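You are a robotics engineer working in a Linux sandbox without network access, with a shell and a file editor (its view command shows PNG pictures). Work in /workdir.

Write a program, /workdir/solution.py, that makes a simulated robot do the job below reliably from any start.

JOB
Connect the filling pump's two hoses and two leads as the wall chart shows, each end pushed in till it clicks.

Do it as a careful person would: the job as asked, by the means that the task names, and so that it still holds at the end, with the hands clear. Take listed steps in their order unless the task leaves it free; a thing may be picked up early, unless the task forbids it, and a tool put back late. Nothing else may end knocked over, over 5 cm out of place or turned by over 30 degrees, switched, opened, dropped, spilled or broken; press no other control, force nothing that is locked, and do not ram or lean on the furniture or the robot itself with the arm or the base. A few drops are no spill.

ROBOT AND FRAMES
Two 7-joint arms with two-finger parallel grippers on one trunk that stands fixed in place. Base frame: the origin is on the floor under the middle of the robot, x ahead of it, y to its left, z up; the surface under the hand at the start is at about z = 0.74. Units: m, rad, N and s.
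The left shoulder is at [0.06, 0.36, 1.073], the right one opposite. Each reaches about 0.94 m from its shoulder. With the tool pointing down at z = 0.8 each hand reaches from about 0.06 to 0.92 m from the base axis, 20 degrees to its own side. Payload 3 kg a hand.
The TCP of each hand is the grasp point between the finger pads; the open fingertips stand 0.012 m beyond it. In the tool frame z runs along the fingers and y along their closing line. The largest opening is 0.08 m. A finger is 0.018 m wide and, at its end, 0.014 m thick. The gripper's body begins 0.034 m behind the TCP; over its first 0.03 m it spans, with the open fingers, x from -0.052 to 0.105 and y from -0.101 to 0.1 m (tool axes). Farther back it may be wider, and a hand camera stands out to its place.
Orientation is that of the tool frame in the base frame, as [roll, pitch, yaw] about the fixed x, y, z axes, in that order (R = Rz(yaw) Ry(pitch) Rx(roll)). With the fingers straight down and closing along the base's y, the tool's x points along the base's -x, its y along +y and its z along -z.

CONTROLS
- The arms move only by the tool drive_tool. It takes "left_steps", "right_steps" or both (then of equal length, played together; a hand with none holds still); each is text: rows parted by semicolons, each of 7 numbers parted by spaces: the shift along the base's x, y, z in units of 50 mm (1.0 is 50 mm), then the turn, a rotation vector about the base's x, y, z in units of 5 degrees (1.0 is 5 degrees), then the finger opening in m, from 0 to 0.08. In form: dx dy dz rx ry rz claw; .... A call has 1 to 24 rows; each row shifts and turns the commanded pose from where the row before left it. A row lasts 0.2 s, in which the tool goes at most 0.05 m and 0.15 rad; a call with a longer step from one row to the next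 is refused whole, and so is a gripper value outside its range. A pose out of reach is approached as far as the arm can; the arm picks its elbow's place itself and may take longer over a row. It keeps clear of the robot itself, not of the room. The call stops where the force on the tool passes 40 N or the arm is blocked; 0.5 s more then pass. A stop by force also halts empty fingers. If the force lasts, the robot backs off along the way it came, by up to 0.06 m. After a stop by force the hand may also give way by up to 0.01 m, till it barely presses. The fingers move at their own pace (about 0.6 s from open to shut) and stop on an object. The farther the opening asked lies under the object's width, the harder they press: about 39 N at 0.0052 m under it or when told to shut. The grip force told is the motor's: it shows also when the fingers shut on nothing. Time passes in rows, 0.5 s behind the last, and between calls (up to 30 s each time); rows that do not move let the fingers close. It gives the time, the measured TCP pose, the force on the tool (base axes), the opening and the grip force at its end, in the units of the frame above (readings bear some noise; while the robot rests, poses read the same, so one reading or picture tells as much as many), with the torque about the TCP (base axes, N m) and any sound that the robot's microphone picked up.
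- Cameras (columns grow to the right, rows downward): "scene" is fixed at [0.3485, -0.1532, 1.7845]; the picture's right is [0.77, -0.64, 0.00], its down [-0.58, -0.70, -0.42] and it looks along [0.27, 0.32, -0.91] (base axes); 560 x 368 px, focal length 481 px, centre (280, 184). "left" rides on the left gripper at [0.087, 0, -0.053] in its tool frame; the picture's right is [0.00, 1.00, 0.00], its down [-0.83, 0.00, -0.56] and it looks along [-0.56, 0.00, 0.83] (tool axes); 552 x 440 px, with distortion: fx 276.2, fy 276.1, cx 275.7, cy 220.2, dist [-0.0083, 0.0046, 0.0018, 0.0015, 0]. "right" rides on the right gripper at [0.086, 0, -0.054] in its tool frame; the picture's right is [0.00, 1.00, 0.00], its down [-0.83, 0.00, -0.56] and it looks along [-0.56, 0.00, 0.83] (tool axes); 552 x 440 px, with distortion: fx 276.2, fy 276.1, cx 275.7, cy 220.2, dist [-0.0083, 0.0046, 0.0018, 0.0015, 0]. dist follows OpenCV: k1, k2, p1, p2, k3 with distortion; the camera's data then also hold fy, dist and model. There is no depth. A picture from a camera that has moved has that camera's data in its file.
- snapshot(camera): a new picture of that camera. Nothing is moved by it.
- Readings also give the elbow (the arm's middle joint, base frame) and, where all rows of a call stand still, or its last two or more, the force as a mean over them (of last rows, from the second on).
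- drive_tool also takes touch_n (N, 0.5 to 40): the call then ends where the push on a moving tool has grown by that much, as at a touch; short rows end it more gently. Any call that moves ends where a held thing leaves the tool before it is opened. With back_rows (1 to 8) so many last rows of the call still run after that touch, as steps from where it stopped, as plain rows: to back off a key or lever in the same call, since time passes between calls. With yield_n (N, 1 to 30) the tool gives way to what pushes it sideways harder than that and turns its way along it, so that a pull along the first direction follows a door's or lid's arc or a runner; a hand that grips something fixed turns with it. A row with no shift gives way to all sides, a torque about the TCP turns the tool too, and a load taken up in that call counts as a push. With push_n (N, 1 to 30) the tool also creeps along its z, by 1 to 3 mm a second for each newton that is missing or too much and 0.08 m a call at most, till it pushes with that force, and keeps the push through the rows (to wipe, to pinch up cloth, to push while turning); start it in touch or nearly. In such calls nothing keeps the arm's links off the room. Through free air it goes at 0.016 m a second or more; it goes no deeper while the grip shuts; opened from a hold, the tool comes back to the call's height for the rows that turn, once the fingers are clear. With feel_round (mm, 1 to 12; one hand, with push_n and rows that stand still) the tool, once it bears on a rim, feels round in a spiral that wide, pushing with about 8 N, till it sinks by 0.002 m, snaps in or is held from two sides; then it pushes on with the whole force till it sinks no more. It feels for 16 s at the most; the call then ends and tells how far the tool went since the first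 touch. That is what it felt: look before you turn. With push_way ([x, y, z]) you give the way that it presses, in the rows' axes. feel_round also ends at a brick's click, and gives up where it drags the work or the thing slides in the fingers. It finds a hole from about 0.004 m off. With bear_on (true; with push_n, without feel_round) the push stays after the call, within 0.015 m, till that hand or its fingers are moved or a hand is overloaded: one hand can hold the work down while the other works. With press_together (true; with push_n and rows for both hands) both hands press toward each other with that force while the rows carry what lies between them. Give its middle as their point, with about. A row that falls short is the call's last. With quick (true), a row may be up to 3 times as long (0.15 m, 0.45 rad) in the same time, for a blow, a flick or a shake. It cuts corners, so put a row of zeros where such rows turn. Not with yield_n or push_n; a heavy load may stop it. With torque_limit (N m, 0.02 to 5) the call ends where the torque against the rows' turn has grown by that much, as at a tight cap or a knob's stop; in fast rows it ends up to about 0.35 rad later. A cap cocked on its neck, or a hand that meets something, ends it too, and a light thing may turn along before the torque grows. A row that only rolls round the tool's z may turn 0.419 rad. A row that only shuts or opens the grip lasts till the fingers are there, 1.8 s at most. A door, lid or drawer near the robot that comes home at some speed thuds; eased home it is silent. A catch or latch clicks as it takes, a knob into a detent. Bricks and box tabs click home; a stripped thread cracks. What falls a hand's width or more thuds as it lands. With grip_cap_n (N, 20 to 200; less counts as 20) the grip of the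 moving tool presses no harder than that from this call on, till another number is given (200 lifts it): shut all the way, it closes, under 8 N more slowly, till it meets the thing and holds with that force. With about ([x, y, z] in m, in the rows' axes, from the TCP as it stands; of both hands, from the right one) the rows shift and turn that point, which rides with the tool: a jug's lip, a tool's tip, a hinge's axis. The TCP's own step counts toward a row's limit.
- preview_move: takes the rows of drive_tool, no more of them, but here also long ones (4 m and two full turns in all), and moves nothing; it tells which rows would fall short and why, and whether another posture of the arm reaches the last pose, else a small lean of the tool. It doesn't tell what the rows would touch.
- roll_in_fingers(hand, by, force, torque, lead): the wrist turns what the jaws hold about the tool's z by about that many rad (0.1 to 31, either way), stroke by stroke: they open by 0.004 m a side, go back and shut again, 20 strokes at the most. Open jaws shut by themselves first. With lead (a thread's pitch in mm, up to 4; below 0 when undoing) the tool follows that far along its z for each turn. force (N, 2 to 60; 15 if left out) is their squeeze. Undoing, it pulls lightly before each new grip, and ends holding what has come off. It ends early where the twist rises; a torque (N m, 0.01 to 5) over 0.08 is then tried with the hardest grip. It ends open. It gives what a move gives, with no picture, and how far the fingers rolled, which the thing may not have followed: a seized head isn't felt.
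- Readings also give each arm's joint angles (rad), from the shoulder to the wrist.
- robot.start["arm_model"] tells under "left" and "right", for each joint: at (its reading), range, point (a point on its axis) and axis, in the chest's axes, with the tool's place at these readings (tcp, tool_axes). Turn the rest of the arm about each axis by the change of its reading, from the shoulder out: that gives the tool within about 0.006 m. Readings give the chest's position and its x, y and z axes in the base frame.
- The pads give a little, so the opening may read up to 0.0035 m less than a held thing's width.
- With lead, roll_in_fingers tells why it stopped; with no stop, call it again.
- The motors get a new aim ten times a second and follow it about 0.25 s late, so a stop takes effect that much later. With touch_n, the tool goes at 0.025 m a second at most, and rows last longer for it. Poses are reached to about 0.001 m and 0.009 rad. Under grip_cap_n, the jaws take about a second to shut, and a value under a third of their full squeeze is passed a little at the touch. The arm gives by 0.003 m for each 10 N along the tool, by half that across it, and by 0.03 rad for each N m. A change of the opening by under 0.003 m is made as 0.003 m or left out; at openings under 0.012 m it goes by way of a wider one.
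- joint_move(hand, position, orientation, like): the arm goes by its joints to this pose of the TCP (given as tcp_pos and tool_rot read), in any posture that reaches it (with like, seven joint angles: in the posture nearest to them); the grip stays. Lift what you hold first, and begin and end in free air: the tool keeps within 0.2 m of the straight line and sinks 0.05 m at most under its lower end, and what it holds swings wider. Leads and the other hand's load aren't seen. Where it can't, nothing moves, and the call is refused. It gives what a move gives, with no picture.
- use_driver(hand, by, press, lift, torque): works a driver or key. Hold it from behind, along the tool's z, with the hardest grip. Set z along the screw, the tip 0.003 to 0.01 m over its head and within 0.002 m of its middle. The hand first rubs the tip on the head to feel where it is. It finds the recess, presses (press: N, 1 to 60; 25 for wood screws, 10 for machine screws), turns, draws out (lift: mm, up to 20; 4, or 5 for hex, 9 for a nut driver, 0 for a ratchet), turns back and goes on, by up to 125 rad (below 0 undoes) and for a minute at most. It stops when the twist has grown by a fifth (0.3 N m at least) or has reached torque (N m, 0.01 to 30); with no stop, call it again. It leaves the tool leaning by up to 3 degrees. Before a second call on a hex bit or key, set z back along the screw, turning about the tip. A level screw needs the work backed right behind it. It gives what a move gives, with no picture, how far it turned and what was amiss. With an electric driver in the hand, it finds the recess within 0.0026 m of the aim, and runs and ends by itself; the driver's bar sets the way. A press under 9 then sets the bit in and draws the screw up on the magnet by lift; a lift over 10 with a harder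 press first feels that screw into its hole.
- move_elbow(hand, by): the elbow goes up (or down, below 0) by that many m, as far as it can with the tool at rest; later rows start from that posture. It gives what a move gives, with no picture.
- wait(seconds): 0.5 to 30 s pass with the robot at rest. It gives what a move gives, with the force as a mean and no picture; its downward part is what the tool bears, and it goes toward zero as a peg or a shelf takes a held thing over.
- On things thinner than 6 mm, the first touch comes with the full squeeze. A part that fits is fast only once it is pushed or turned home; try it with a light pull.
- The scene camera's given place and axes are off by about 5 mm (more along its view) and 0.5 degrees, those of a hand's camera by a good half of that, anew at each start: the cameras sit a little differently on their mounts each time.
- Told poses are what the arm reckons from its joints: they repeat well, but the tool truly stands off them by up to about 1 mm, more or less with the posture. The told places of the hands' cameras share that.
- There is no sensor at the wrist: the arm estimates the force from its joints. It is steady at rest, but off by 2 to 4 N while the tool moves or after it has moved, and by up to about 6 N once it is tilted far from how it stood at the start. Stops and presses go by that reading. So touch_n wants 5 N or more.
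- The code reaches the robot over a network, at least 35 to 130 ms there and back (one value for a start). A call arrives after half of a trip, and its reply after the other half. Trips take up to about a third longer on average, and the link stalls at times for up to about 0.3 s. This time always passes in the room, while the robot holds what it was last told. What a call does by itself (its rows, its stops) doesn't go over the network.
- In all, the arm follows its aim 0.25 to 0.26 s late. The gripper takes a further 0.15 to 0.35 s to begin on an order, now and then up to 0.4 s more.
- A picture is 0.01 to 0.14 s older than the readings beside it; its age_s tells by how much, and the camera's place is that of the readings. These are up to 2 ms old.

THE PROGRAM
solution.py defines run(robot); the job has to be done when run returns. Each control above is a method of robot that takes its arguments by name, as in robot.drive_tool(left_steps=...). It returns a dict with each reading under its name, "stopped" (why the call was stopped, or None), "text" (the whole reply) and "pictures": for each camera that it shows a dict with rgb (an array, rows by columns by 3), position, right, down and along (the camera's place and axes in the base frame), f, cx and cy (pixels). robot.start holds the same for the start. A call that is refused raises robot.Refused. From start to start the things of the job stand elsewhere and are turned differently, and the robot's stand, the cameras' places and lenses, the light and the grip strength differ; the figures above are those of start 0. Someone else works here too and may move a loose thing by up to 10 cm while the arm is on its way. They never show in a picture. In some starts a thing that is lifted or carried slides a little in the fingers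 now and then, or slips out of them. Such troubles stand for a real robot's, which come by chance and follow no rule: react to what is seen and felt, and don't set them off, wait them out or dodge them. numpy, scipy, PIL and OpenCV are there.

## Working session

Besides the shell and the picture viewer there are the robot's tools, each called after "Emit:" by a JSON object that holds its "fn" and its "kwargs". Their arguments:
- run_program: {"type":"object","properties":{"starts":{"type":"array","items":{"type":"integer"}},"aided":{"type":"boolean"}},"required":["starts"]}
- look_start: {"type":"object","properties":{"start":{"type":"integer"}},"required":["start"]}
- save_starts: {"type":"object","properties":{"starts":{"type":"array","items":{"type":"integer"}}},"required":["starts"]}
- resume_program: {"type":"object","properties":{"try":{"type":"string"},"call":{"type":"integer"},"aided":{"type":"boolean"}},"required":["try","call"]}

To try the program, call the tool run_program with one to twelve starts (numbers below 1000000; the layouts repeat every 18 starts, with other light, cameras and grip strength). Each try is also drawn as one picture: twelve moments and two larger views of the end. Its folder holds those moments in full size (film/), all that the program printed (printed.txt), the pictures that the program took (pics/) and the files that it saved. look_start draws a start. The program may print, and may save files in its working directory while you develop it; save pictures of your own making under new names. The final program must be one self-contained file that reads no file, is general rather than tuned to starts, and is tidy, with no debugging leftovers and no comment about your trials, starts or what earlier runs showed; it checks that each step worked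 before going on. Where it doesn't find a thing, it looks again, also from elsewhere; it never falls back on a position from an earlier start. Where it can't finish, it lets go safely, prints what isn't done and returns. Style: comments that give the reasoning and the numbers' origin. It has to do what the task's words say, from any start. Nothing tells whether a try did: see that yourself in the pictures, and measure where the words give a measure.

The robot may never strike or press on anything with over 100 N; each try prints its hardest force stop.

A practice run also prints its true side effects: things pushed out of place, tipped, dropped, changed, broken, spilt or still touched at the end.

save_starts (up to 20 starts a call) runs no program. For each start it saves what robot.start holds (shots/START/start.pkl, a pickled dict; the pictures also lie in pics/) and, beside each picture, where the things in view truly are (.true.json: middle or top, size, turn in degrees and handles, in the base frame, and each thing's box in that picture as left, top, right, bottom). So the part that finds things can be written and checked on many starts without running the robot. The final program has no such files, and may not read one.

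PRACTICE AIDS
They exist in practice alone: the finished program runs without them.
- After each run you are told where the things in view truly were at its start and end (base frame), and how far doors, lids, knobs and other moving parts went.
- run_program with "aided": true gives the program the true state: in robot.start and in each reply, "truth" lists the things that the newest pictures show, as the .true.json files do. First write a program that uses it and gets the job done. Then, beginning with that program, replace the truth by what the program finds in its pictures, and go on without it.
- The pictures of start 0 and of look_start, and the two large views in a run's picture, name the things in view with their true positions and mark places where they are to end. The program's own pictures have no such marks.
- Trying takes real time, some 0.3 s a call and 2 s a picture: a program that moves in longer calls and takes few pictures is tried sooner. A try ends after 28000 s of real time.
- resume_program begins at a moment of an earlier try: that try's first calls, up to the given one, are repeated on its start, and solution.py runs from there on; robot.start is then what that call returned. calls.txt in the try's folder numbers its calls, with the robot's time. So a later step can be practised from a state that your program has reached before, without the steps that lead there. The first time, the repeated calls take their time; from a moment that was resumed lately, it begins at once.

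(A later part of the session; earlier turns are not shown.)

```bash
cd /workdir && sed -n 420,860p sol.py
```

```text
        half = (profile[:4].mean() + profile[-4:].mean()) / 2
        corner = corner + edge[1] * np.interp(half, np.maximum.accumulate(profile), across)
    return corner


def lens_offset(views):
    """How far a camera sits off its told place (some 3 mm), from where it sees its own finger pads."""
    # In the lightest of several pictures only the pads stay dark, whatever lay behind them.
    grey = np.max([cv2.GaussianBlur(v.rgb.mean(2), (0, 0), 0.6) / np.median(v.rgb) for v in views], 0) + 0.02
    one, other = pad_corner(grey, -1), pad_corner(grey, 1)
    view = views[0]
    seen = np.append(((one + other) / 2 - view.centre) / view.focal, 1) * PAD_SPAN / (other[0] - one[0])
    told = np.array([0, (PAD_ROW - view.centre[1]) / view.focal[1], 1])
    return PAD_DEPTH * (told - seen)


# A circle on a socket's nut: outside the widest hole (9 mm), inside the nut's flats (16 mm).
NUT_RING = 0.0062 * CIRCLE


def hole_score(view, points):
    """How much darker each point is than nearly all of the nut that would ring a socket there."""
    ring = np.sort([view.sample(view.log_grey, points + r) for r in NUT_RING], 0)
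    return ring[1] - view.sample(view.log_grey, points)


def face_colour(views, place):
    view = min(views, key=lambda v: abs(v.origin[1] - place[1]))
    beside = place + lattice(0, [-0.023, -0.019, -0.015, 0.015, 0.019, 0.023], [-0.004, 0, 0.004])
    bench = np.median(view.rgb[:100], (0, 1))
    r, g, b = np.median(view.sample(view.rgb, beside), (0, 1)) / bench
    if b < 0.55 * g:
        return "yellow"
    if r < 0.6 * g:
        return "teal"
    return "black" if g < 0.45 else "grey"


def find_holes(views, least=0.25):
    """(place, face colour) of all that looks like a socket, the likeliest first. Holes score over 0.5.

    Letters and screws can pass for one in a single picture, but they are at other heights, so
    pictures taken from different places don't agree on where they cut the sockets' plane."""
    xs, ys = np.arange(0.52, 0.92, 0.0015), np.arange(-0.45, 0.75, 0.0015)
    grid = lattice(xs, ys, SOCKET_Z)
    total, seen = np.zeros((2,) + grid.shape[:2])
    for view in views:
        near = np.abs(ys - view.origin[1]) < 0.2
        score = hole_score(view, grid[:, near])
        score = 0.3 * score + 0.7 * ndimage.maximum_filter(score, (5, 3))     # views may disagree by 2 mm
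        shown = view.shows(grid[:, near])
        total[:, near] += shown * score.clip(0, 0.8)
        seen[:, near] += shown
    score = ndimage.gaussian_filter(total / np.maximum(seen, 2), 0.8)
    peaks = np.argwhere((score == ndimage.maximum_filter(score, 15)) & (score > least))
    return [(grid[i, j], face_colour(views, grid[i, j])) for i, j in sorted(peaks, key=lambda p: -score[tuple(p)])]


def sight_hole(view, expected):
    """The middle of the hole within 6 mm of `expected`, from close by; None if there is none."""
    span = np.arange(-0.012, 0.012, 0.00025)
    grid = expected + lattice(0, span, span)
    off = np.linalg.norm(grid - expected, axis=-1)
    score = np.where(off < 0.006, ndimage.gaussian_filter(hole_score(view, grid), 3), 0)
    if score.max() < 0.3:
        return None
    middle = grid[np.unravel_index(score.argmax(), score.shape)]
    grey = np.exp(view.sample(view.log_grey, grid))
    for _ in range(3):
        off = np.linalg.norm(grid - middle, axis=-1)
        dark, light = np.median(grey[off < 0.001]), np.percentile(grey[(off > 0.0055) & (off < 0.007)], 25)
        weight = np.clip((light - grey) / (light - dark) * 2.5 - 1, 0, 1) * (off < 0.0058)
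        patches = ndimage.label(weight > 0)[0]      # the black finger pads may show close beside it
        weight *= patches == patches.flat[off.argmin()]
        middle = np.tensordot(weight, grid, 2) / weight.sum()
    return middle


def likeness(rgb, cord, light):
    """0 to 1: how like the cord white-balanced pixels are, with 0.5 at its edge.

    `light` is the bench's brightness at the spot, so that shadows count for nothing."""
    r, g, b = np.moveaxis(rgb, -1, 0)
    excess = {"red": r - np.maximum(g, b), "blue": b - r, "yellow": np.minimum(r, g) - b,
              "black": light - rgb.max(-1)}[cord.colour]
    return np.clip((excess / light / cord.level - 0.25) / 0.4, 0, 1).astype(np.float32)


@dataclass(eq=False)
class Plug:
    """A plug that lies flat on the bench."""
    cord: Cord
    centre: np.ndarray          # of its body
    yaw: float                  # the way its pin points
    fit: float = 1.0            # the share of its outline that the worst picture bears out
    unseen: float = 0.0         # if it is only inferred: from its middle to where its cord is last seen

    def outside(self, view, pixels):
        """How far (m) the pixels lie outside the outline of the body and the strain relief behind it."""
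        axes = Rotation.from_euler("Z", self.yaw).as_matrix()
        body = 1.04 * self.cord.radius      # midway between the flats and the corners
        front = BODY / 2 + 0.0005           # in a picture the colour bleeds a little beyond the edge
        distances = []
        for part in (((front, body), (-BODY / 2, body)), ((-BODY / 2, 0.0043), (-BODY / 2 - 0.007, 0.003))):
            rims = np.vstack([along * X + radius * CIRCLE for along, radius in part])
            hull = view.project(self.centre + rims @ axes.T)
            hull = hull[cv2.convexHull(hull.astype(np.float32), returnPoints=False)[:, 0]]
            normals = (np.roll(hull, -1, 0) - hull)[:, ::-1] * [1, -1]
            normals /= np.linalg.norm(normals, axis=1, keepdims=True)
            distances.append((pixels @ normals.T - (hull * normals).sum(1)).max(1))
        return np.min(distances, 0) * view.pixel_size(self.centre)

    def evidence(self, view, cords):
        """The pixels round the plug, how like its colour they are, and how far they can be trusted."""
        span = np.arange(-0.032, 0.032, 0.0008)
        points = self.centre + lattice(span, span, 0) @ view.axes
        pixels = view.project(points).reshape(-1, 2)
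        ground = self.centre + lattice(*[np.arange(-0.035, 0.036, 0.005)] * 2, -self.cord.radius)
        bench = np.percentile(view.sample(view.rgb, ground), 60, (0, 1))
        near = (self.outside(view, pixels) < 0.006) & view.shows(points).ravel()
        pixels, rgb = pixels[near], view.sample(view.rgb, points).reshape(-1, 3)[near] / bench
        # Where another cord shows, it may lie over the plug. Black can't be told from shade so simply.
        hidden = np.max([likeness(rgb, cord, 1) for cord in cords if cord is not self.cord and cord.colour != "black"], 0)
        # Shade and the cord blur the plug's rear; its front edge is clean, so that counts most.
        front = view.project(self.centre + BODY / 2 * heading(self.yaw))
        weight = np.where(np.linalg.norm(pixels - front, axis=1) * view.pixel_size(self.centre) < 0.012, 1, 0.4)
        return pixels, likeness(rgb, self.cord, 1), weight * (1 - hidden)

    def refined(self, views, cords):
        """The pose whose outline best matches the cord's colour in the views."""
        seen = [(view, *self.evidence(view, cords)) for view in views
                if view.shows(self.centre + lattice([-0.015, 0.015], [-0.015, 0.015], 0)).all()]
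        if not seen:
            return Plug(self.cord, self.centre, self.yaw, fit=0)

        def posed(values):
            x, y, swing = values / 1000     # in mm, as the solver likes its unknowns near 1
            return Plug(self.cord, self.centre + [x, y, 0], self.yaw + 2 * swing / BODY)

        def outlines(values):
            for view, pixels, like, trust in seen:
                blur = max(0.0016, 2 * view.pixel_size(self.centre))
                yield np.clip(0.5 - posed(values).outside(view, pixels) / blur, 0, 1), like, trust

        def misfit(values):
            return np.concatenate([(outline - like) * trust for outline, like, trust in outlines(values)])

        values = least_squares(misfit, np.zeros(3), xtol=0.01, ftol=1e-3, max_nfev=25).x
        plug = posed(values)
        plug.fit = min(np.minimum(outline, like) @ trust / (np.maximum(outline, like) @ trust + 1e-6)
                       for outline, like, trust in outlines(values))
        return plug


class Bench:
    """The cords as seen from above, each colour on its own map."""
    CELL = 0.001

    def __init__(self, views, cords, face_x, middle_y):
        self.views, self.face_x, self.middle_y = views, face_x, middle_y
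        xs = np.arange(face_x - BENCH_DEPTH + 0.004, face_x - 0.002, self.CELL)
        ys = middle_y + np.arange(-BENCH_HALF_WIDTH - 0.04, BENCH_HALF_WIDTH + 0.04, self.CELL)
        self.corner = np.array([xs[0], ys[0]])
        grid = lattice(xs, ys, BENCH_Z + 0.005)
        nearest = np.full(grid.shape[:2], np.inf)
        self.rgb = np.ones(grid.shape, np.float32)
        for view in views:
            shown = view.shows(grid)
            flat = view.sample(cv2.GaussianBlur(view.rgb, (0, 0), 0.6), grid)
            distance = np.where(shown, np.linalg.norm(grid - view.origin, axis=-1), np.inf)
            better = distance < nearest
            self.rgb[better] = flat[better] / np.median(flat[shown][::7], 0)
            nearest = np.minimum(nearest, distance)
        # A closing wider than any plug leaves the bare bench with its shadows.
        light = cv2.morphologyEx(cv2.blur(self.rgb.min(2), (3, 3)), cv2.MORPH_CLOSE, np.ones((31, 31), np.uint8))
        light = np.maximum(cv2.blur(light, (7, 7)), 0.4)
        self.maps = {cord: likeness(self.rgb, cord, light) for cord in cords}
        self.plugs = {cord: sorted(self.find_plugs(cord), key=lambda plug: -cord.side * plug.centre[1]) for cord in cords}
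        self.drop_shadows(next(cord for cord in cords if cord.colour == "black"))

    def drop_shadows(self, black):
        """The narrow shadows beside other cords are as dark as the black lead; there only its own route counts."""
        ends = [socket.place for socket in black.sockets if socket.taken] + [plug.centre for plug in self.plugs[black]]
        if len(ends) == 2:
            route = np.ones(self.maps[black].shape, np.uint8)
            route[tuple(self.route(black, *ends).T)] = 0
            for plug in self.plugs[black]:
                cv2.circle(route, self.cell(plug.centre)[::-1], 14, 0, -1)
            off_route = cv2.distanceTransform(route, cv2.DIST_L2, 3) * self.CELL > 0.005
            self.maps[black][off_route & (self.clearance(black) < 0.025)] = 0

    def cell(self, place):
        index = ((place[:2] - self.corner) / self.CELL).round().astype(int)
        return tuple(np.clip(index, 0, np.array(self.rgb.shape[:2]) - 1).tolist())

    def read(self, image, points):
        index = (np.asarray(points)[..., :2] - self.corner) / self.CELL
        return ndimage.map_coordinates(image, np.moveaxis(index, -1, 0), order=1)

    def others(self, cord):
        return np.max([image for other, image in self.maps.items() if other is not cord], 0)

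    def clearance(self, cord):
        """A map of the distance to the nearest other cord."""
        return cv2.distanceTransform((self.others(cord) < 0.5).astype(np.uint8), cv2.DIST_L2, 3) * self.CELL

    def find_plugs(self, cord):
        """The cord's loose plugs: bodies wider than the cord, with it behind and none of it ahead."""
        image = self.maps[cord]
        thickness = cv2.distanceTransform((image > 0.5).astype(np.uint8), cv2.DIST_L2, 3) * self.CELL
        fitting = (thickness > 0.62 * cord.radius) & (ndimage.maximum_filter(thickness, 31) < 2 * cord.radius)
        places = self.corner + 2 * self.CELL * np.argwhere(fitting[::2, ::2])
        places = places[np.abs(places[:, 1] - self.middle_y) < BENCH_HALF_WIDTH - 0.008]
        yaws = np.radians(np.arange(0, 360, 10))

        def zone(along, asides):
            """The map's mean over a patch, for each place and each yaw."""
            a, b = (values.reshape(-1, 1, 1, 1) for values in np.meshgrid(np.linspace(*along, 6), asides))
            return self.read(image, places[:, None] + (a * heading(yaws) + b * heading(yaws + np.pi / 2))[..., :2]).mean(0)

        body, rim = (-0.013, 0.013), cord.radius - np.array([0.001, 0.002])
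        scores = (np.minimum(zone(body, rim), zone(body, -rim))
                  - 0.8 * zone(body, np.outer([-1, 1], cord.radius + np.array([0.004, 0.007])))
                  - 0.6 * zone((0.018, 0.030), (-0.003, 0, 0.003)) + 0.3 * zone((-0.030, -0.018), (-0.001, 0.001)))
        plugs = []
        while len(plugs) < len(cord.open_sockets) and scores.max(initial=0) > 0.5:
            best, way = np.unravel_index(scores.argmax(), scores.shape)
            plug = Plug(cord, np.append(places[best], BENCH_Z + cord.radius), yaws[way]).refined(self.views, self.maps)
            if plug.fit > 0.5:      # true plugs reach 0.6 to 0.9, a plain stretch of hose 0.4
                plugs.append(plug)
            away = places - places[best]
            scores[(np.abs(away @ heading(yaws[way])[:2]) < 0.03) & (np.abs(away @ heading(yaws[way] + np.pi / 2)[:2]) < 0.01)] = 0
        return plugs

    def trace(self, plug, step=0.008):
        """(distance from the body's middle, place, way toward the plug) along the cord behind a plug."""
        image = cv2.GaussianBlur(self.maps[plug.cord], (0, 0), 1.5)
        first = plug.unseen or BODY / 2
        place, yaw, trail = plug.centre - first * heading(plug.yaw), plug.yaw, []
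        for distance in first + np.arange(step, 0.235, step):
            turns = np.radians(np.arange(-40, 41, 4))
            ahead = place - heading(yaw + turns)[:, None] * np.arange(0.004, 0.021, 0.004)[:, None]
            score = self.read(image, ahead).mean(1) - 0.1 * np.abs(turns)
            if score.max() < 0.15:
                break
            yaw += turns[score.argmax()]
            place = place - step * heading(yaw)
            if self.read(image, place[None])[0] > 0.35:
                trail.append((distance, place, yaw))
        return trail

    def covered(self, image, place, yaw, along, aside, sides=(-1, 1)):
        """Whether a map shows anything under strips to either side of the line through `place`."""
        a, b = np.meshgrid(np.linspace(*along, 12), np.outer(sides, np.linspace(*aside, 8)))
        return self.read(image, place + a[..., None] * heading(yaw) + b[..., None] * heading(yaw + np.pi / 2)).max() > 0.5

    def lies_flat(self, plug):
        """Whether no other cord runs over the plug's body, or goes in at one side of it and out at the other."""
        others, along, beside = self.others(plug.cord), (-0.02, 0.02), plug.cord.radius + np.array([0, 0.004])
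        return not (plug.unseen or self.covered(others, plug.centre, plug.yaw, along, (0, 0.004))
                    or all(self.covered(others, plug.centre, plug.yaw, along, beside, [side]) for side in (-1, 1)))

    def route(self, cord, start, end=None):
        """The map's cells along a cord, to `end` or else as far as it is seen.

        It is the cheapest way that keeps to the cord's colour, or else to other cords that hide it."""
        cost = np.where(self.maps[cord] > 0.5, 1, np.where(self.others(cord) > 0.5, 4, 30)) + 3 * (1 - self.maps[cord])
        cost[:, [0, -1]] = 1e5
        width = cost.shape[1]
        steps = {1: 1, width - 1: 2 ** 0.5, width: 1, width + 1: 2 ** 0.5}
        graph = sparse.diags([length * (cost.flat[step:] + cost.flat[:-step]) for step, length in steps.items()], list(steps))
        first = np.ravel_multi_index(self.cell(start), cost.shape)
        costs, before = dijkstra(graph, directed=False, indices=first, return_predecessors=True)
        if end is None:
            pieces = ndimage.label(self.maps[cord][:, 1:-1] > 0.5)[0]
            long = np.pad((pieces > 0) & (np.bincount(pieces.ravel())[pieces] > 150), ((0, 0), (1, 1)))     # 4 cm of lead
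            cells = [np.argmax(costs * long.ravel()) if long.any() else first]
        else:
            cells = [np.ravel_multi_index(self.cell(end), cost.shape)]
        while cells[-1] != first:
            cells.append(before[cells[-1]])
        return np.transpose(np.unravel_index(cells[::-1], cost.shape))

    def infer_plug(self, cord):
        """For a plug that is hidden or hangs over the edge: where it would be if its cord ran straight on; or None."""
        middle = np.array([self.face_x - BENCH_DEPTH / 2, self.middle_y])
        start = cord.anchor.place if cord.anchor else self.corner + self.CELL * self.route(cord, middle)[-1]
        places = self.corner + self.CELL * self.route(cord, start)[::-10]
        if len(places) < 8:
            return None
        missing = cord.length - np.linalg.norm(np.diff(places, axis=0), axis=1).sum()
        unseen = np.clip(missing if cord.anchor else missing / 2, 0, 0.25) + BODY
        yaw = np.arctan2(*(places[1] - places[3])[::-1])
        return Plug(cord, np.append(places[1], BENCH_Z + cord.radius) + unseen * heading(yaw), yaw, 0, unseen)

    def crossings(self):
        """For each cord with two loose plugs, from the outer one on: (distance, other cord, whether that is on top)."""
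        routes = {cord: self.route(cord, *(plug.centre for plug in plugs)) for cord, plugs in self.plugs.items() if len(plugs) == 2}
        found = {cord: [] for cord in routes}
        for cord, cells in routes.items():
            gaps, count = ndimage.label(self.maps[cord][tuple(cells.T)] < 0.5)
            for gap, other in product(range(1, count + 1), self.maps):
                hidden = np.flatnonzero((gaps == gap) & (self.maps[other][tuple(cells.T)] > 0.5))
                if len(hidden) >= 2:
                    found[cord].append((hidden.mean() * self.CELL, other, True))
                    if other in routes:
                        nearest = np.linalg.norm(routes[other] - cells[hidden].mean(0), axis=1).argmin()
                        found[other].append((nearest * self.CELL, cord, False))
        return {cord: sorted(crossings, key=lambda crossing: crossing[0]) for cord, crossings in found.items()}

    def crowding(self, cord, spots, yaws):
        """By how much other cords come nearer than the fingers need to plugs that would lie at the spots."""
        clear = self.clearance(cord)
        gaps = [self.read(clear, spots + along * heading(yaws)) for along in np.linspace(-0.045, 0.03, 6)]
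        return np.mean(np.maximum(0.042 - np.array(gaps), 0) ** 2, 0) ** 0.5

    def free_lanes(self, cord):
        """Places for the outer plug of a cord that is to be laid straight along the bench, the best first."""
        outward = cord.side * Y
        spots = lattice(self.face_x - np.arange(0.14, 0.261, 0.01), self.middle_y + cord.side * np.arange(0.2, 0.351, 0.015),
                        BENCH_Z + cord.radius).reshape(-1, 3)
        inner = spots - (cord.length + BODY) * outward
        # Putting the outer plug in will draw the inner one along.
        drawn = np.linalg.norm(spots - cord.sockets[0].place, axis=1) - (spots - cord.sockets[0].place) @ outward
        cost = 15 * sum(weight * self.crowding(cord, places, np.pi / 2 * way * cord.side) for weight, places, way
                        in ((1, spots, 1), (0.4, inner, -1), (0.8, inner + np.outer(drawn - 0.04, outward), -1)))
        cost += 0.3 * np.abs(self.face_x - 0.19 - spots[:, 0]) + 0.3 * drawn
        return spots[cost.argsort()]

    def free_spots(self, cord, near):
        """(place, yaw) at which to lay a cord's next plug, the best first and none tried before."""
        spots = lattice(self.face_x - np.arange(TURN_ROOM, 0.25, 0.005),
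                        self.middle_y + cord.side * np.arange(-0.06, 0.36, 0.005), BENCH_Z + cord.radius).reshape(-1, 3)
        cost = np.linalg.norm(spots - near, axis=1) + 0.3 * np.linalg.norm(spots - cord.open_sockets[0].place, axis=1)
        cost += 3 * np.maximum(self.face_x - 0.19 - spots[:, 0], 0)     # a cord's bow is not to reach the front edge
        if cord.anchor:     # the cord must still reach, with some to spare for its bends
            cost += 20 * np.maximum(np.linalg.norm(spots - cord.anchor.place, axis=1) - cord.length + 0.05, 0)
        for tried in cord.spots:
            cost += 0.2 * (np.linalg.norm(spots - tried, axis=1) < 0.03)
        # The pin is to point away from the rest of the cord, and a little toward the devices.
        yaws = np.radians([-75, -45] if cord.anchor else [70, 40]) * cord.side
        costs = np.array([cost + 15 * self.crowding(cord, spots, yaw) + 0.01 * index for index, yaw in enumerate(yaws)])
        while costs.min() < np.inf:
            way, best = np.unravel_index(costs.argmin(), costs.shape)
            yield spots[best], yaws[way]
            costs[way, np.linalg.norm(spots - spots[best], axis=1) < 0.02] = np.inf


# ---------------------------------------------------------------- the job

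HIGH = 1.01                     # fingertips clear of the tallest thing, the nozzle's pipe (0.966)
CAREFUL = 0.02                  # a row's length among the things: an unforeseen touch then ends well under 100 N
CARRY = BENCH_Z + 0.075         # a carried plug clears the cords that hang from the sockets
SEATED = np.array([-GRIP_BACK, 0, 0.009])       # from a socket to the TCP that holds its seated plug
TIPS = (-0.010, 0.012)          # the stretch along a grip over which its fingertips are lower than a hose


@dataclass(eq=False)
class Grip:
    place: np.ndarray           # of the TCP when the fingertips are on the bench
    yaw: float
    tilt: float
    opening: float
    behind: float = 0.0         # along the cord from the body's middle
    along: float = 0.0          # the way the cord runs there, toward the plug
    skew: float = 0.0           # of the hand against the cord
    raised: float = 0.0         # how far the fingertips stay above the bench
    cost: float = 0.0

    @property
    def rotation(self):
        return attitude(self.yaw, self.tilt)


def true_grip(plug, skew=0.0):
    place = np.append((plug.centre - (GRIP_BACK - BODY / 2) * heading(plug.yaw))[:2], BENCH_Z + tip_depth(TILT))
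    return Grip(place, wrap(plug.yaw + skew), TILT, 2 * plug.cord.radius + 0.009 + 0.03 * abs(skew))


def risk_of_lift(crossings, start):
    """How likely a cord that is lifted at `start` along it is to take others with it: about 1 for a hook.

    From the hand on, it comes off the cords under it and slides out from those on it. But where it
    passes under a cord and then over it again, it is wound round that cord, and its plug will catch."""
    risk = 0
    for part in ([c for c in crossings if c[0] > start], [c for c in crossings[::-1] if c[0] <= start]):
        for index, (distance, other, on_top) in enumerate(part):
            if on_top:
                risk += 0.03 + max([1 if lower is other else 0.15 * (abs(farther - distance) < 0.06)
                                    for farther, lower, also_on_top in part[index + 1:] if not also_on_top], default=0)
    return risk


class Job:
    def __init__(self, robot):
        self.robot = robot
        self.hands = [Hand(robot, "left"), Hand(robot, "right")]
        self.devices, self.cords = wall_chart()
        self.sockets = [socket for device in self.devices for socket in device.sockets]
        self.face_x = self.middle_y = self.bench = None
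        self.failed_grips = []

    def work(self):
        self.calibrate()
        self.line_up()
        for _ in range(3):
            self.connect_all()
            self.put_back()
            if self.all_seated():
                return
            self.find_sockets()
            self.keep_in_line()

    def connect_all(self):
        stalls = 0
        for _ in range(60):     # a tangle takes some 20 steps
            if all(socket.taken for socket in self.sockets):
                return
            self.survey(stalls)
            stalls = 0 if self.next_step() else stalls + 1
            if stalls > 3:
                raise GiveUp("no plug can be found or reached")
            if stalls:
                self.failed_grips.clear()
        raise GiveUp("the cords could not be sorted out")

    # ------------------------------------------------------------ looking

    def sweep(self, x, z, tilt, left_ys, apart):
        """Pictures from both hands, which go along the bench side by side with open fingers."""
        views = {hand: [] for hand in self.hands}
        rotation = attitude(0, tilt)
        for y in left_ys:
            places = {hand: np.array([x, hand_y, z]) for hand, hand_y in zip(self.hands, (y, y - apart))}
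            for hand in self.hands:
                hand.opening = 0.08
            drive({hand: (place - hand.position, turn_between(hand.rotation, rotation)) for hand, place in places.items()})
            for hand, place in places.items():
                hand.make_sure((place, rotation))
                views[hand].append(hand.look())
        return views
```

```bash
cd /workdir && sed -n 860,1160p sol.py
```

```text
        return views

    def sweep_faces(self, x=0.58, z=0.96):
        # From here the smallest hole (4 mm) is about four pixels wide, and each is in three pictures.
        return self.sweep(x, z, np.radians(25), (0.56, 0.44, 0.32, 0.20), 0.44)

    def calibrate(self):
        self.face_views = []
        for hand, views in self.sweep_faces().items():
            hand.lens_offset = lens_offset(views)
            for view in views:
                view.origin += hand.lens_offset @ view.axes
            self.face_views += views

    def find_sockets(self):
        """Update the place of every open socket; the devices are told by their faces and their order."""
        for x, z in ((0.58, 0.96), (0.62, 0.97), (0.53, 0.95)):
            views = self.face_views or sum(self.sweep_faces(x, z).values(), [])
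            self.face_views = None
            places = self.name_holes([hole for hole in find_holes(views) if hole[0][0] < (self.face_x or np.inf) + 0.015])
            if places is not None:
                for socket, place in places.items():
                    socket.place = place
                return
        if self.face_x is None:     # later on, a cord may hide a socket, and its last place still holds
            raise GiveUp("not every socket could be found")

    def all_seated(self):
        """Look whether any socket shows its hole again, and if so count it as open."""
        for place, colour in find_holes(sum(self.sweep_faces().values(), []), least=0.45):
            socket = min(self.sockets, key=lambda socket: abs(socket.place[1] - place[1]))
            if socket.taken and colour == socket.device.face_colour and place[0] < self.face_x + 0.015:
                print(f"{socket.cord.name}: it has come out of {socket.name}")
                socket.taken = False
        return all(socket.taken for socket in self.sockets)

    def name_holes(self, holes):
        can, unit, pump, box, nozzle = self.devices
        places = {}
        for device in (unit, box, nozzle, can, pump):
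            wanted = [socket for socket in device.sockets if not socket.taken]
            found = [place for place, colour in holes if colour == device.face_colour]
            if device.face_colour == "grey":
                left, right = (places.get(d.sockets[0], d.sockets[0].place)[1] for d in (unit, box))
                low, high = (left + 0.06, left + 0.3) if device is can else (right + 0.05, left - 0.05)
                found = [place for place in found if low < place[1] < high]
            found = sorted(found[:len(wanted)], key=lambda place: -place[1])
            if len(found) < len(wanted):
                return None
            pitches = np.diff([device.sockets.index(socket) for socket in wanted]) * PORT_PITCH
            if any(abs(np.linalg.norm(a - b) - pitch) > 0.006 for a, b, pitch in zip(found, found[1:], pitches)):
                return None
            places.update(zip(wanted, found))
        return places

    def survey(self, again=0):
        """Map the bench from four places above its front; each time `again`, from a little elsewhere."""
        views = self.sweep(self.face_x - BENCH_DEPTH + 0.08 + 0.015 * again, BENCH_Z + 0.29, np.radians(6),
                           self.middle_y + np.array([0.11, 0.31]) + 0.025 * again * (-1) ** again, 0.42)
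        self.bench = Bench(sum(views.values(), []), self.cords, self.face_x, self.middle_y)

    # ------------------------------------------------------------ the hands' places

    def hand_for(self, y):
        return self.hands[0] if y > 0.05 else self.hands[1]

    def above(self, place, rotation):
        """A pose in free air from which the hand can go straight down toward `place`."""
        limit = (self.face_x or place[0] + 0.05) - 0.16
        return np.array([min(place[0], limit), place[1], HIGH]), rotation

    def rise(self, hand):
        """Back up to free air, and out of any cramped posture."""
        top = self.above(hand.position, hand.rotation)
        hand.move(*top)
        if hand.position[2] < HIGH - 0.06:      # it met something, or a joint's end
            hand.move(np.append(hand.position[:2], HIGH), attitude(0, 0), step=CAREFUL)
        if hand.position[2] > HIGH - 0.06:
            pose = top[0], attitude(0, 0)
            hand.jump(pose, hand.arm.posture([pose])[1])

    def make_way(self, worker):
        for hand in self.hands:
            pose = np.array([0.36, 0.52 * hand.side, 1.06]), attitude(0, 0)
            if hand is not worker and not hand.is_at(pose[0], 0.02):
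                hand.move(*pose)
                hand.make_sure(pose)

    # ------------------------------------------------------------ the devices

    def line_up(self):
        """Slide all devices square against the rail, and learn where their faces then are."""
        self.find_sockets()
        front = {device: device.middle[0] for device in self.devices}
        for device in self.devices:
            device.stood_at = front[device]
        loose = list(self.devices)
        for force in (14, 18, 22):      # the first is twice what any device slides at
            while loose:
                # The palm is wider than a device, so none may be pushed far behind its neighbours.
                device = min(loose, key=front.get)
                index = self.devices.index(device)
                beside = [d for d in self.devices[max(index - 1, 0):index + 2] if d is not device and d in loose]
                limit = min([front[d] + (0.016 if d.tall else 0.032) for d in beside] + [front[device] + 0.13])
                before = front[device]
                front[device], stopped = self.push(device, before, limit, force)
                if stopped or not before + 0.003 < front[device] < device.stood_at + 0.12:
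                    loose.remove(device)
            # One that stopped short of the others has caught on something: it gets another push.
            self.face_x = float(np.median(list(front.values())))
            loose = [device for device in self.devices if front[device] < self.face_x - 0.003]
            self.find_sockets()
            if not loose:
                break
        else:
            raise GiveUp("the devices would not line up at the rail")
        self.middle_y = np.mean([device.middle[1] for device in self.devices])
        self.keep_in_line()

    def keep_in_line(self):
        """Push back any device that was last seen off the rail."""
        for _ in range(3):
            # Seen from above, a socket's x is good to about 3 mm.
            strays = {socket.device for socket in self.sockets if socket.place[0] < self.face_x - 0.005}
            for device in sorted(strays, key=lambda device: device.middle[0]):
                front = self.push(device, min(socket.place[0] for socket in device.sockets), self.face_x + 0.012, 14)[0]
                for socket in device.sockets:
                    socket.place[0] = front
            if not strays:
                break
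            self.find_sockets()
        for socket in self.sockets:
            socket.place[0] = self.face_x

    def push(self, device, front, limit, force):
        """Push a device back with a fingertip to each side of its middle. Returns (its face's x, whether it stopped)."""
        # They meet the face at the sockets' height, too low to tip the can, or else just over the plugs.
        lead = 0.0146       # of the fingertips ahead of the TCP
        plugged = any(socket.taken for socket in device.sockets)
        start = np.array([front - lead - 0.022, device.middle[1], SOCKET_Z + (0.042 if plugged else 0.018)])
        end = np.append(limit - lead, start[1:])
        hand = self.hand_for(start[1])
        way = [(place, self.steepest_lean(hand, place)) for place in (start, end)]
        top = self.above(*way[0])
        self.make_way(hand)
        hand.enter([top] + way)
        hand.opening = 0.03
        hand.move(*way[0], step=CAREFUL)
        if not hand.is_at(start):
            self.rise(hand)
            return front, False
        hand.move(*way[1], step=0.003, touch_n=force)
        result = hand.position[0] + lead, hand.stopped
        hand.shift(np.array([-0.03, 0, 0.01]))
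        hand.move(*top)
        return result

    def steepest_lean(self, hand, place):
        """From 37 degrees on, the fingertips lead all else on the hand; near its shoulder the wrist can't bend so far."""
        leans = [attitude(0, tilt) for tilt in np.radians([42, 40, 38, 36, 33, 30])]
        return next((lean for lean in leans if hand.arm.posture([(place, lean)])[0] > 0.05), leans[-1])

    def put_back(self):
        """Draw devices that were slid far forward again by their plugs, to within 0.04 of where they stood."""
        far = [device for device in self.devices if self.face_x - device.stood_at > 0.044]
        # The palm passes over a low neighbour that already stands forward, but not over a tall one.
        for device in sorted(far, key=lambda device: (device.tall, -device.stood_at)):
            socket = device.sockets[len(device.sockets) // 2]
            hand, square = self.hand_for(socket.place[1]), attitude(0, TILT)
            place, pull = socket.place + SEATED, (device.stood_at + 0.036 - self.face_x) * X
            way = [self.above(place, square), (place + [-0.03, 0, 0.06], square), (place, square)]
            self.make_way(hand)
            hand.enter(way + [(place + pull, square)])
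            hand.opening = 2 * socket.cord.radius + 0.014
            hand.move(*way[1], step=CAREFUL)
            hand.move(*way[2], step=0.01)
            hand.set_fingers(0)
            if self.holds_plug(hand, socket.cord) and self.draw(hand, socket, pull):
                for moved in device.sockets:
                    moved.place = moved.place + pull
            self.leave_socket(hand, socket)

    def draw(self, hand, socket, pull):
        """Pull a device along by the seated plug in the hand. Returns whether the plug held."""
        # A plug creeps out under 7 N. With the device's front lifted, even a heavy one slides at half of that.
        seated, lift = hand.position.copy(), (0.005 if socket.device.tall else 0.003) * Z
        hand.shift(lift, step=0.002)
        count = int(np.linalg.norm(pull) / 0.008) + 1       # a pin that gives way is then still in its hole
        for _ in range(count):
            hand.shift(pull / count, step=0.002)
            if hand.popped:
                print(f"The {socket.device.name} stays at the rail: its plug gave way when it was drawn forward.")
                socket.device.stood_at = self.face_x
                hand.shift(-lift, step=0.002)
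                self.push_home(hand, socket, seated)
                return False
        hand.shift(-lift, step=0.002)
        return True

    # ------------------------------------------------------------ choosing

    def fits(self, grip):
        """Whether the hand can come straight down to the grip without meeting a device or a seated plug."""
        rotation = grip.rotation
        if (grip.place + HAND_CORNERS @ rotation.T)[:, 0].max() > self.face_x - 0.007:
            return False
        seated = np.reshape([socket.place - out * X for socket in self.sockets if socket.taken
                             for out in (0.01, 0.025, 0.04, 0.055)], (-1, 3))
        return all(distance_to_hand(seated, grip.place + up * Z, rotation) > 0.014 for up in (0, 0.02, 0.04))

    def is_open_to(self, grip):
        """Whether the grip fits, hasn't failed before, and leaves the low camera clear of loose plugs."""
        loose = np.reshape([plug.centre + along * heading(plug.yaw) for plug in sum(self.bench.plugs.values(), [])
                            for along in (-0.012, 0, 0.012) if np.linalg.norm(plug.centre - grip.place) > 0.07], (-1, 3))
        return self.fits(grip) and distance_to_hand(loose, grip.place, grip.rotation) > 0.008 and not any(
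            np.linalg.norm(grip.place - old.place) < 0.006 and abs(np.sin(grip.yaw - old.yaw)) < 0.2
            and grip.raised == old.raised for old in self.failed_grips)

    def on_bare_bench(self, cord, grip):
        """The grip, opened so that the fingers land on bare bench with no other cord between them; or None."""
        others = self.bench.others(cord)
        anything = np.maximum(others, self.bench.maps[cord])
        for opening in grip.opening + np.array([0.006, 0, 0.014, 0.024]):
            if not (opening > 0.07 or self.bench.covered(others, grip.place, grip.yaw, TIPS, (0, opening / 2))
                    or self.bench.covered(anything, grip.place, grip.yaw, TIPS, (opening / 2, opening / 2 + 0.016))):
                return replace(grip, opening=opening) if self.is_open_to(grip) else None
        return None

    def raised(self, cord, grip):
        """The grip with the fingertips just above the cords under them (leads 4 mm, hoses 7 mm); or None."""
        under = [other for other, image in self.bench.maps.items() if other is not cord
                 and self.bench.covered(image, grip.place, grip.yaw, TIPS, (0, grip.opening / 2 + 0.016))]
        grip = replace(grip, raised=0.0075 if any(other.is_hose for other in under) else 0.0045)
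        return grip if self.is_open_to(grip) else None

    def true_grips(self, plug):
        """Grips from which the plug can go straight into its socket: it must lie flat on the bench."""
        for skew in np.radians([0, 15, -15]) if self.bench.lies_flat(plug) else ():     # the pads turn it square
            grip = self.on_bare_bench(plug.cord, true_grip(plug, skew))
            if grip:
                yield grip

    def rough_grips(self, plug):
        """Grips that only serve to move the plug: on its body or on the cord, the nearest first."""
        cord = plug.cord
        body = [] if plug.unseen else [(0.0, plug.centre, plug.yaw)]
        choices = [(behind + 0.05 * abs(skew), behind, place, yaw, skew, False)
                   for behind, place, yaw in body + self.bench.trace(plug)[1::2]
                   for skew in np.radians([0, 25, -25, 45, -45, 60, -60]) if behind or abs(skew) < 0.8]
        # A body stands higher than any cord, so it can also be caught from just above its neighbours.
        choices += [(0.11 + 0.05 * abs(skew), *hold, skew, True) for hold in body for skew in np.radians([0, 35, -35])]
        for cost, behind, place, yaw, skew, raised in sorted(choices, key=lambda choice: choice[0]):
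            opening = (cord.radius if behind else 2 * cord.radius) / np.cos(skew) + 0.022 * abs(np.tan(skew)) + 0.008
            for flip in (0, np.pi):
                grips = [Grip(np.append(place[:2], BENCH_Z + tip_depth(tilt)), wrap(yaw + skew + flip), tilt, opening,
                              behind, yaw, skew, cost=cost) for tilt in np.radians([8, 26])]
                grips = (self.raised(cord, grip) if raised else self.on_bare_bench(cord, grip) for grip in grips)
                yield from islice(filter(None, grips), 1)

    def way_to_socket(self, grip, socket):
        """Poses from a grip to the socket: up, out to where the palm can swing, across, in."""
        square = attitude(0, TILT)
        place, lane = np.append(grip.place[:2], CARRY), np.array([self.face_x - 0.085, socket.place[1], CARRY])
        poses = [(place, grip.rotation)]
        if place[0] > self.face_x - TURN_ROOM and abs(grip.yaw) > 0.6:
            place = np.append(self.face_x - TURN_ROOM, place[1:])
            poses.append((place, grip.rotation))
        # The turn is ended close to the socket, so that the cord's bow stays well on the bench.
        middle = place + 0.6 * (lane - place)
        middle[0] = min(middle[0], self.face_x - TURN_ROOM)
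        return poses + [(middle, attitude(0.4 * grip.yaw, TILT)), (lane, square), (socket.place + SEATED, square)]

    def way_to_lane(self, grip, plug, outer):
        """Poses that lift a loose cord till it hangs free and lay it along the bench, its outer plug at `outer`; or None."""
        cord = plug.cord
        side = np.copysign(1, np.sin(grip.along))       # it is let down the same way round as it lay
        hanging = cord.length + BODY - grip.behind      # from the hand to the far plug's middle
        low = outer - (grip.behind if side == cord.side else hanging) * cord.side * Y
        end = Grip(np.append(low[:2], grip.place[2]), grip.yaw + wrap(side * np.pi / 2 - grip.along - grip.skew / 2), grip.tilt, grip.opening)
        if not self.fits(end):
            return None
        # Going up it leans toward the bench's middle, so whatever is dragged along stays on the bench.
        top = np.array([self.face_x - 0.19, 0.7 * grip.place[1] + 0.3 * self.middle_y, BENCH_Z + hanging + 0.07])
        # A cord leaves the hand level and is stiff: its far plug hangs a quarter of its length behind.
        # From where that touches, the hand sinks about as fast as it goes on, and the plug tips over.
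        touch = end.place - 0.78 * hanging * side * Y + (hanging - 0.02) * Z
        return [(grip.place + 0.05 * Z, grip.rotation), (top, grip.rotation), (np.append(touch[:2], top[2]), end.rotation),
                (touch, end.rotation), (end.place + 0.04 * Z, end.rotation), (end.place, end.rotation)]

    def way_to_spot(self, grip, plug, spot, yaw):
        """Poses that take a roughly held plug to a spot, or None."""
        turn = wrap(yaw - plug.yaw)
        low = spot + Rotation.from_euler("Z", turn).apply(grip.place - plug.centre)
        low[0] = min(low[0], self.face_x - TURN_ROOM)
        # Shutting on a skew, the pads turn the cord toward their own line.
        end = Grip(low, grip.yaw + wrap(turn - grip.skew / 2), grip.tilt, grip.opening)
        if not self.fits(end):
            return None
        up = (0.045 + min(grip.behind, 0.1) / 2) * Z
        out = np.append(min(grip.place[0], self.face_x - TURN_ROOM), grip.place[1:])
        return [(grip.place + up, grip.rotation), (out + up, grip.rotation), (low + up, end.rotation), (low, end.rotation)]
```

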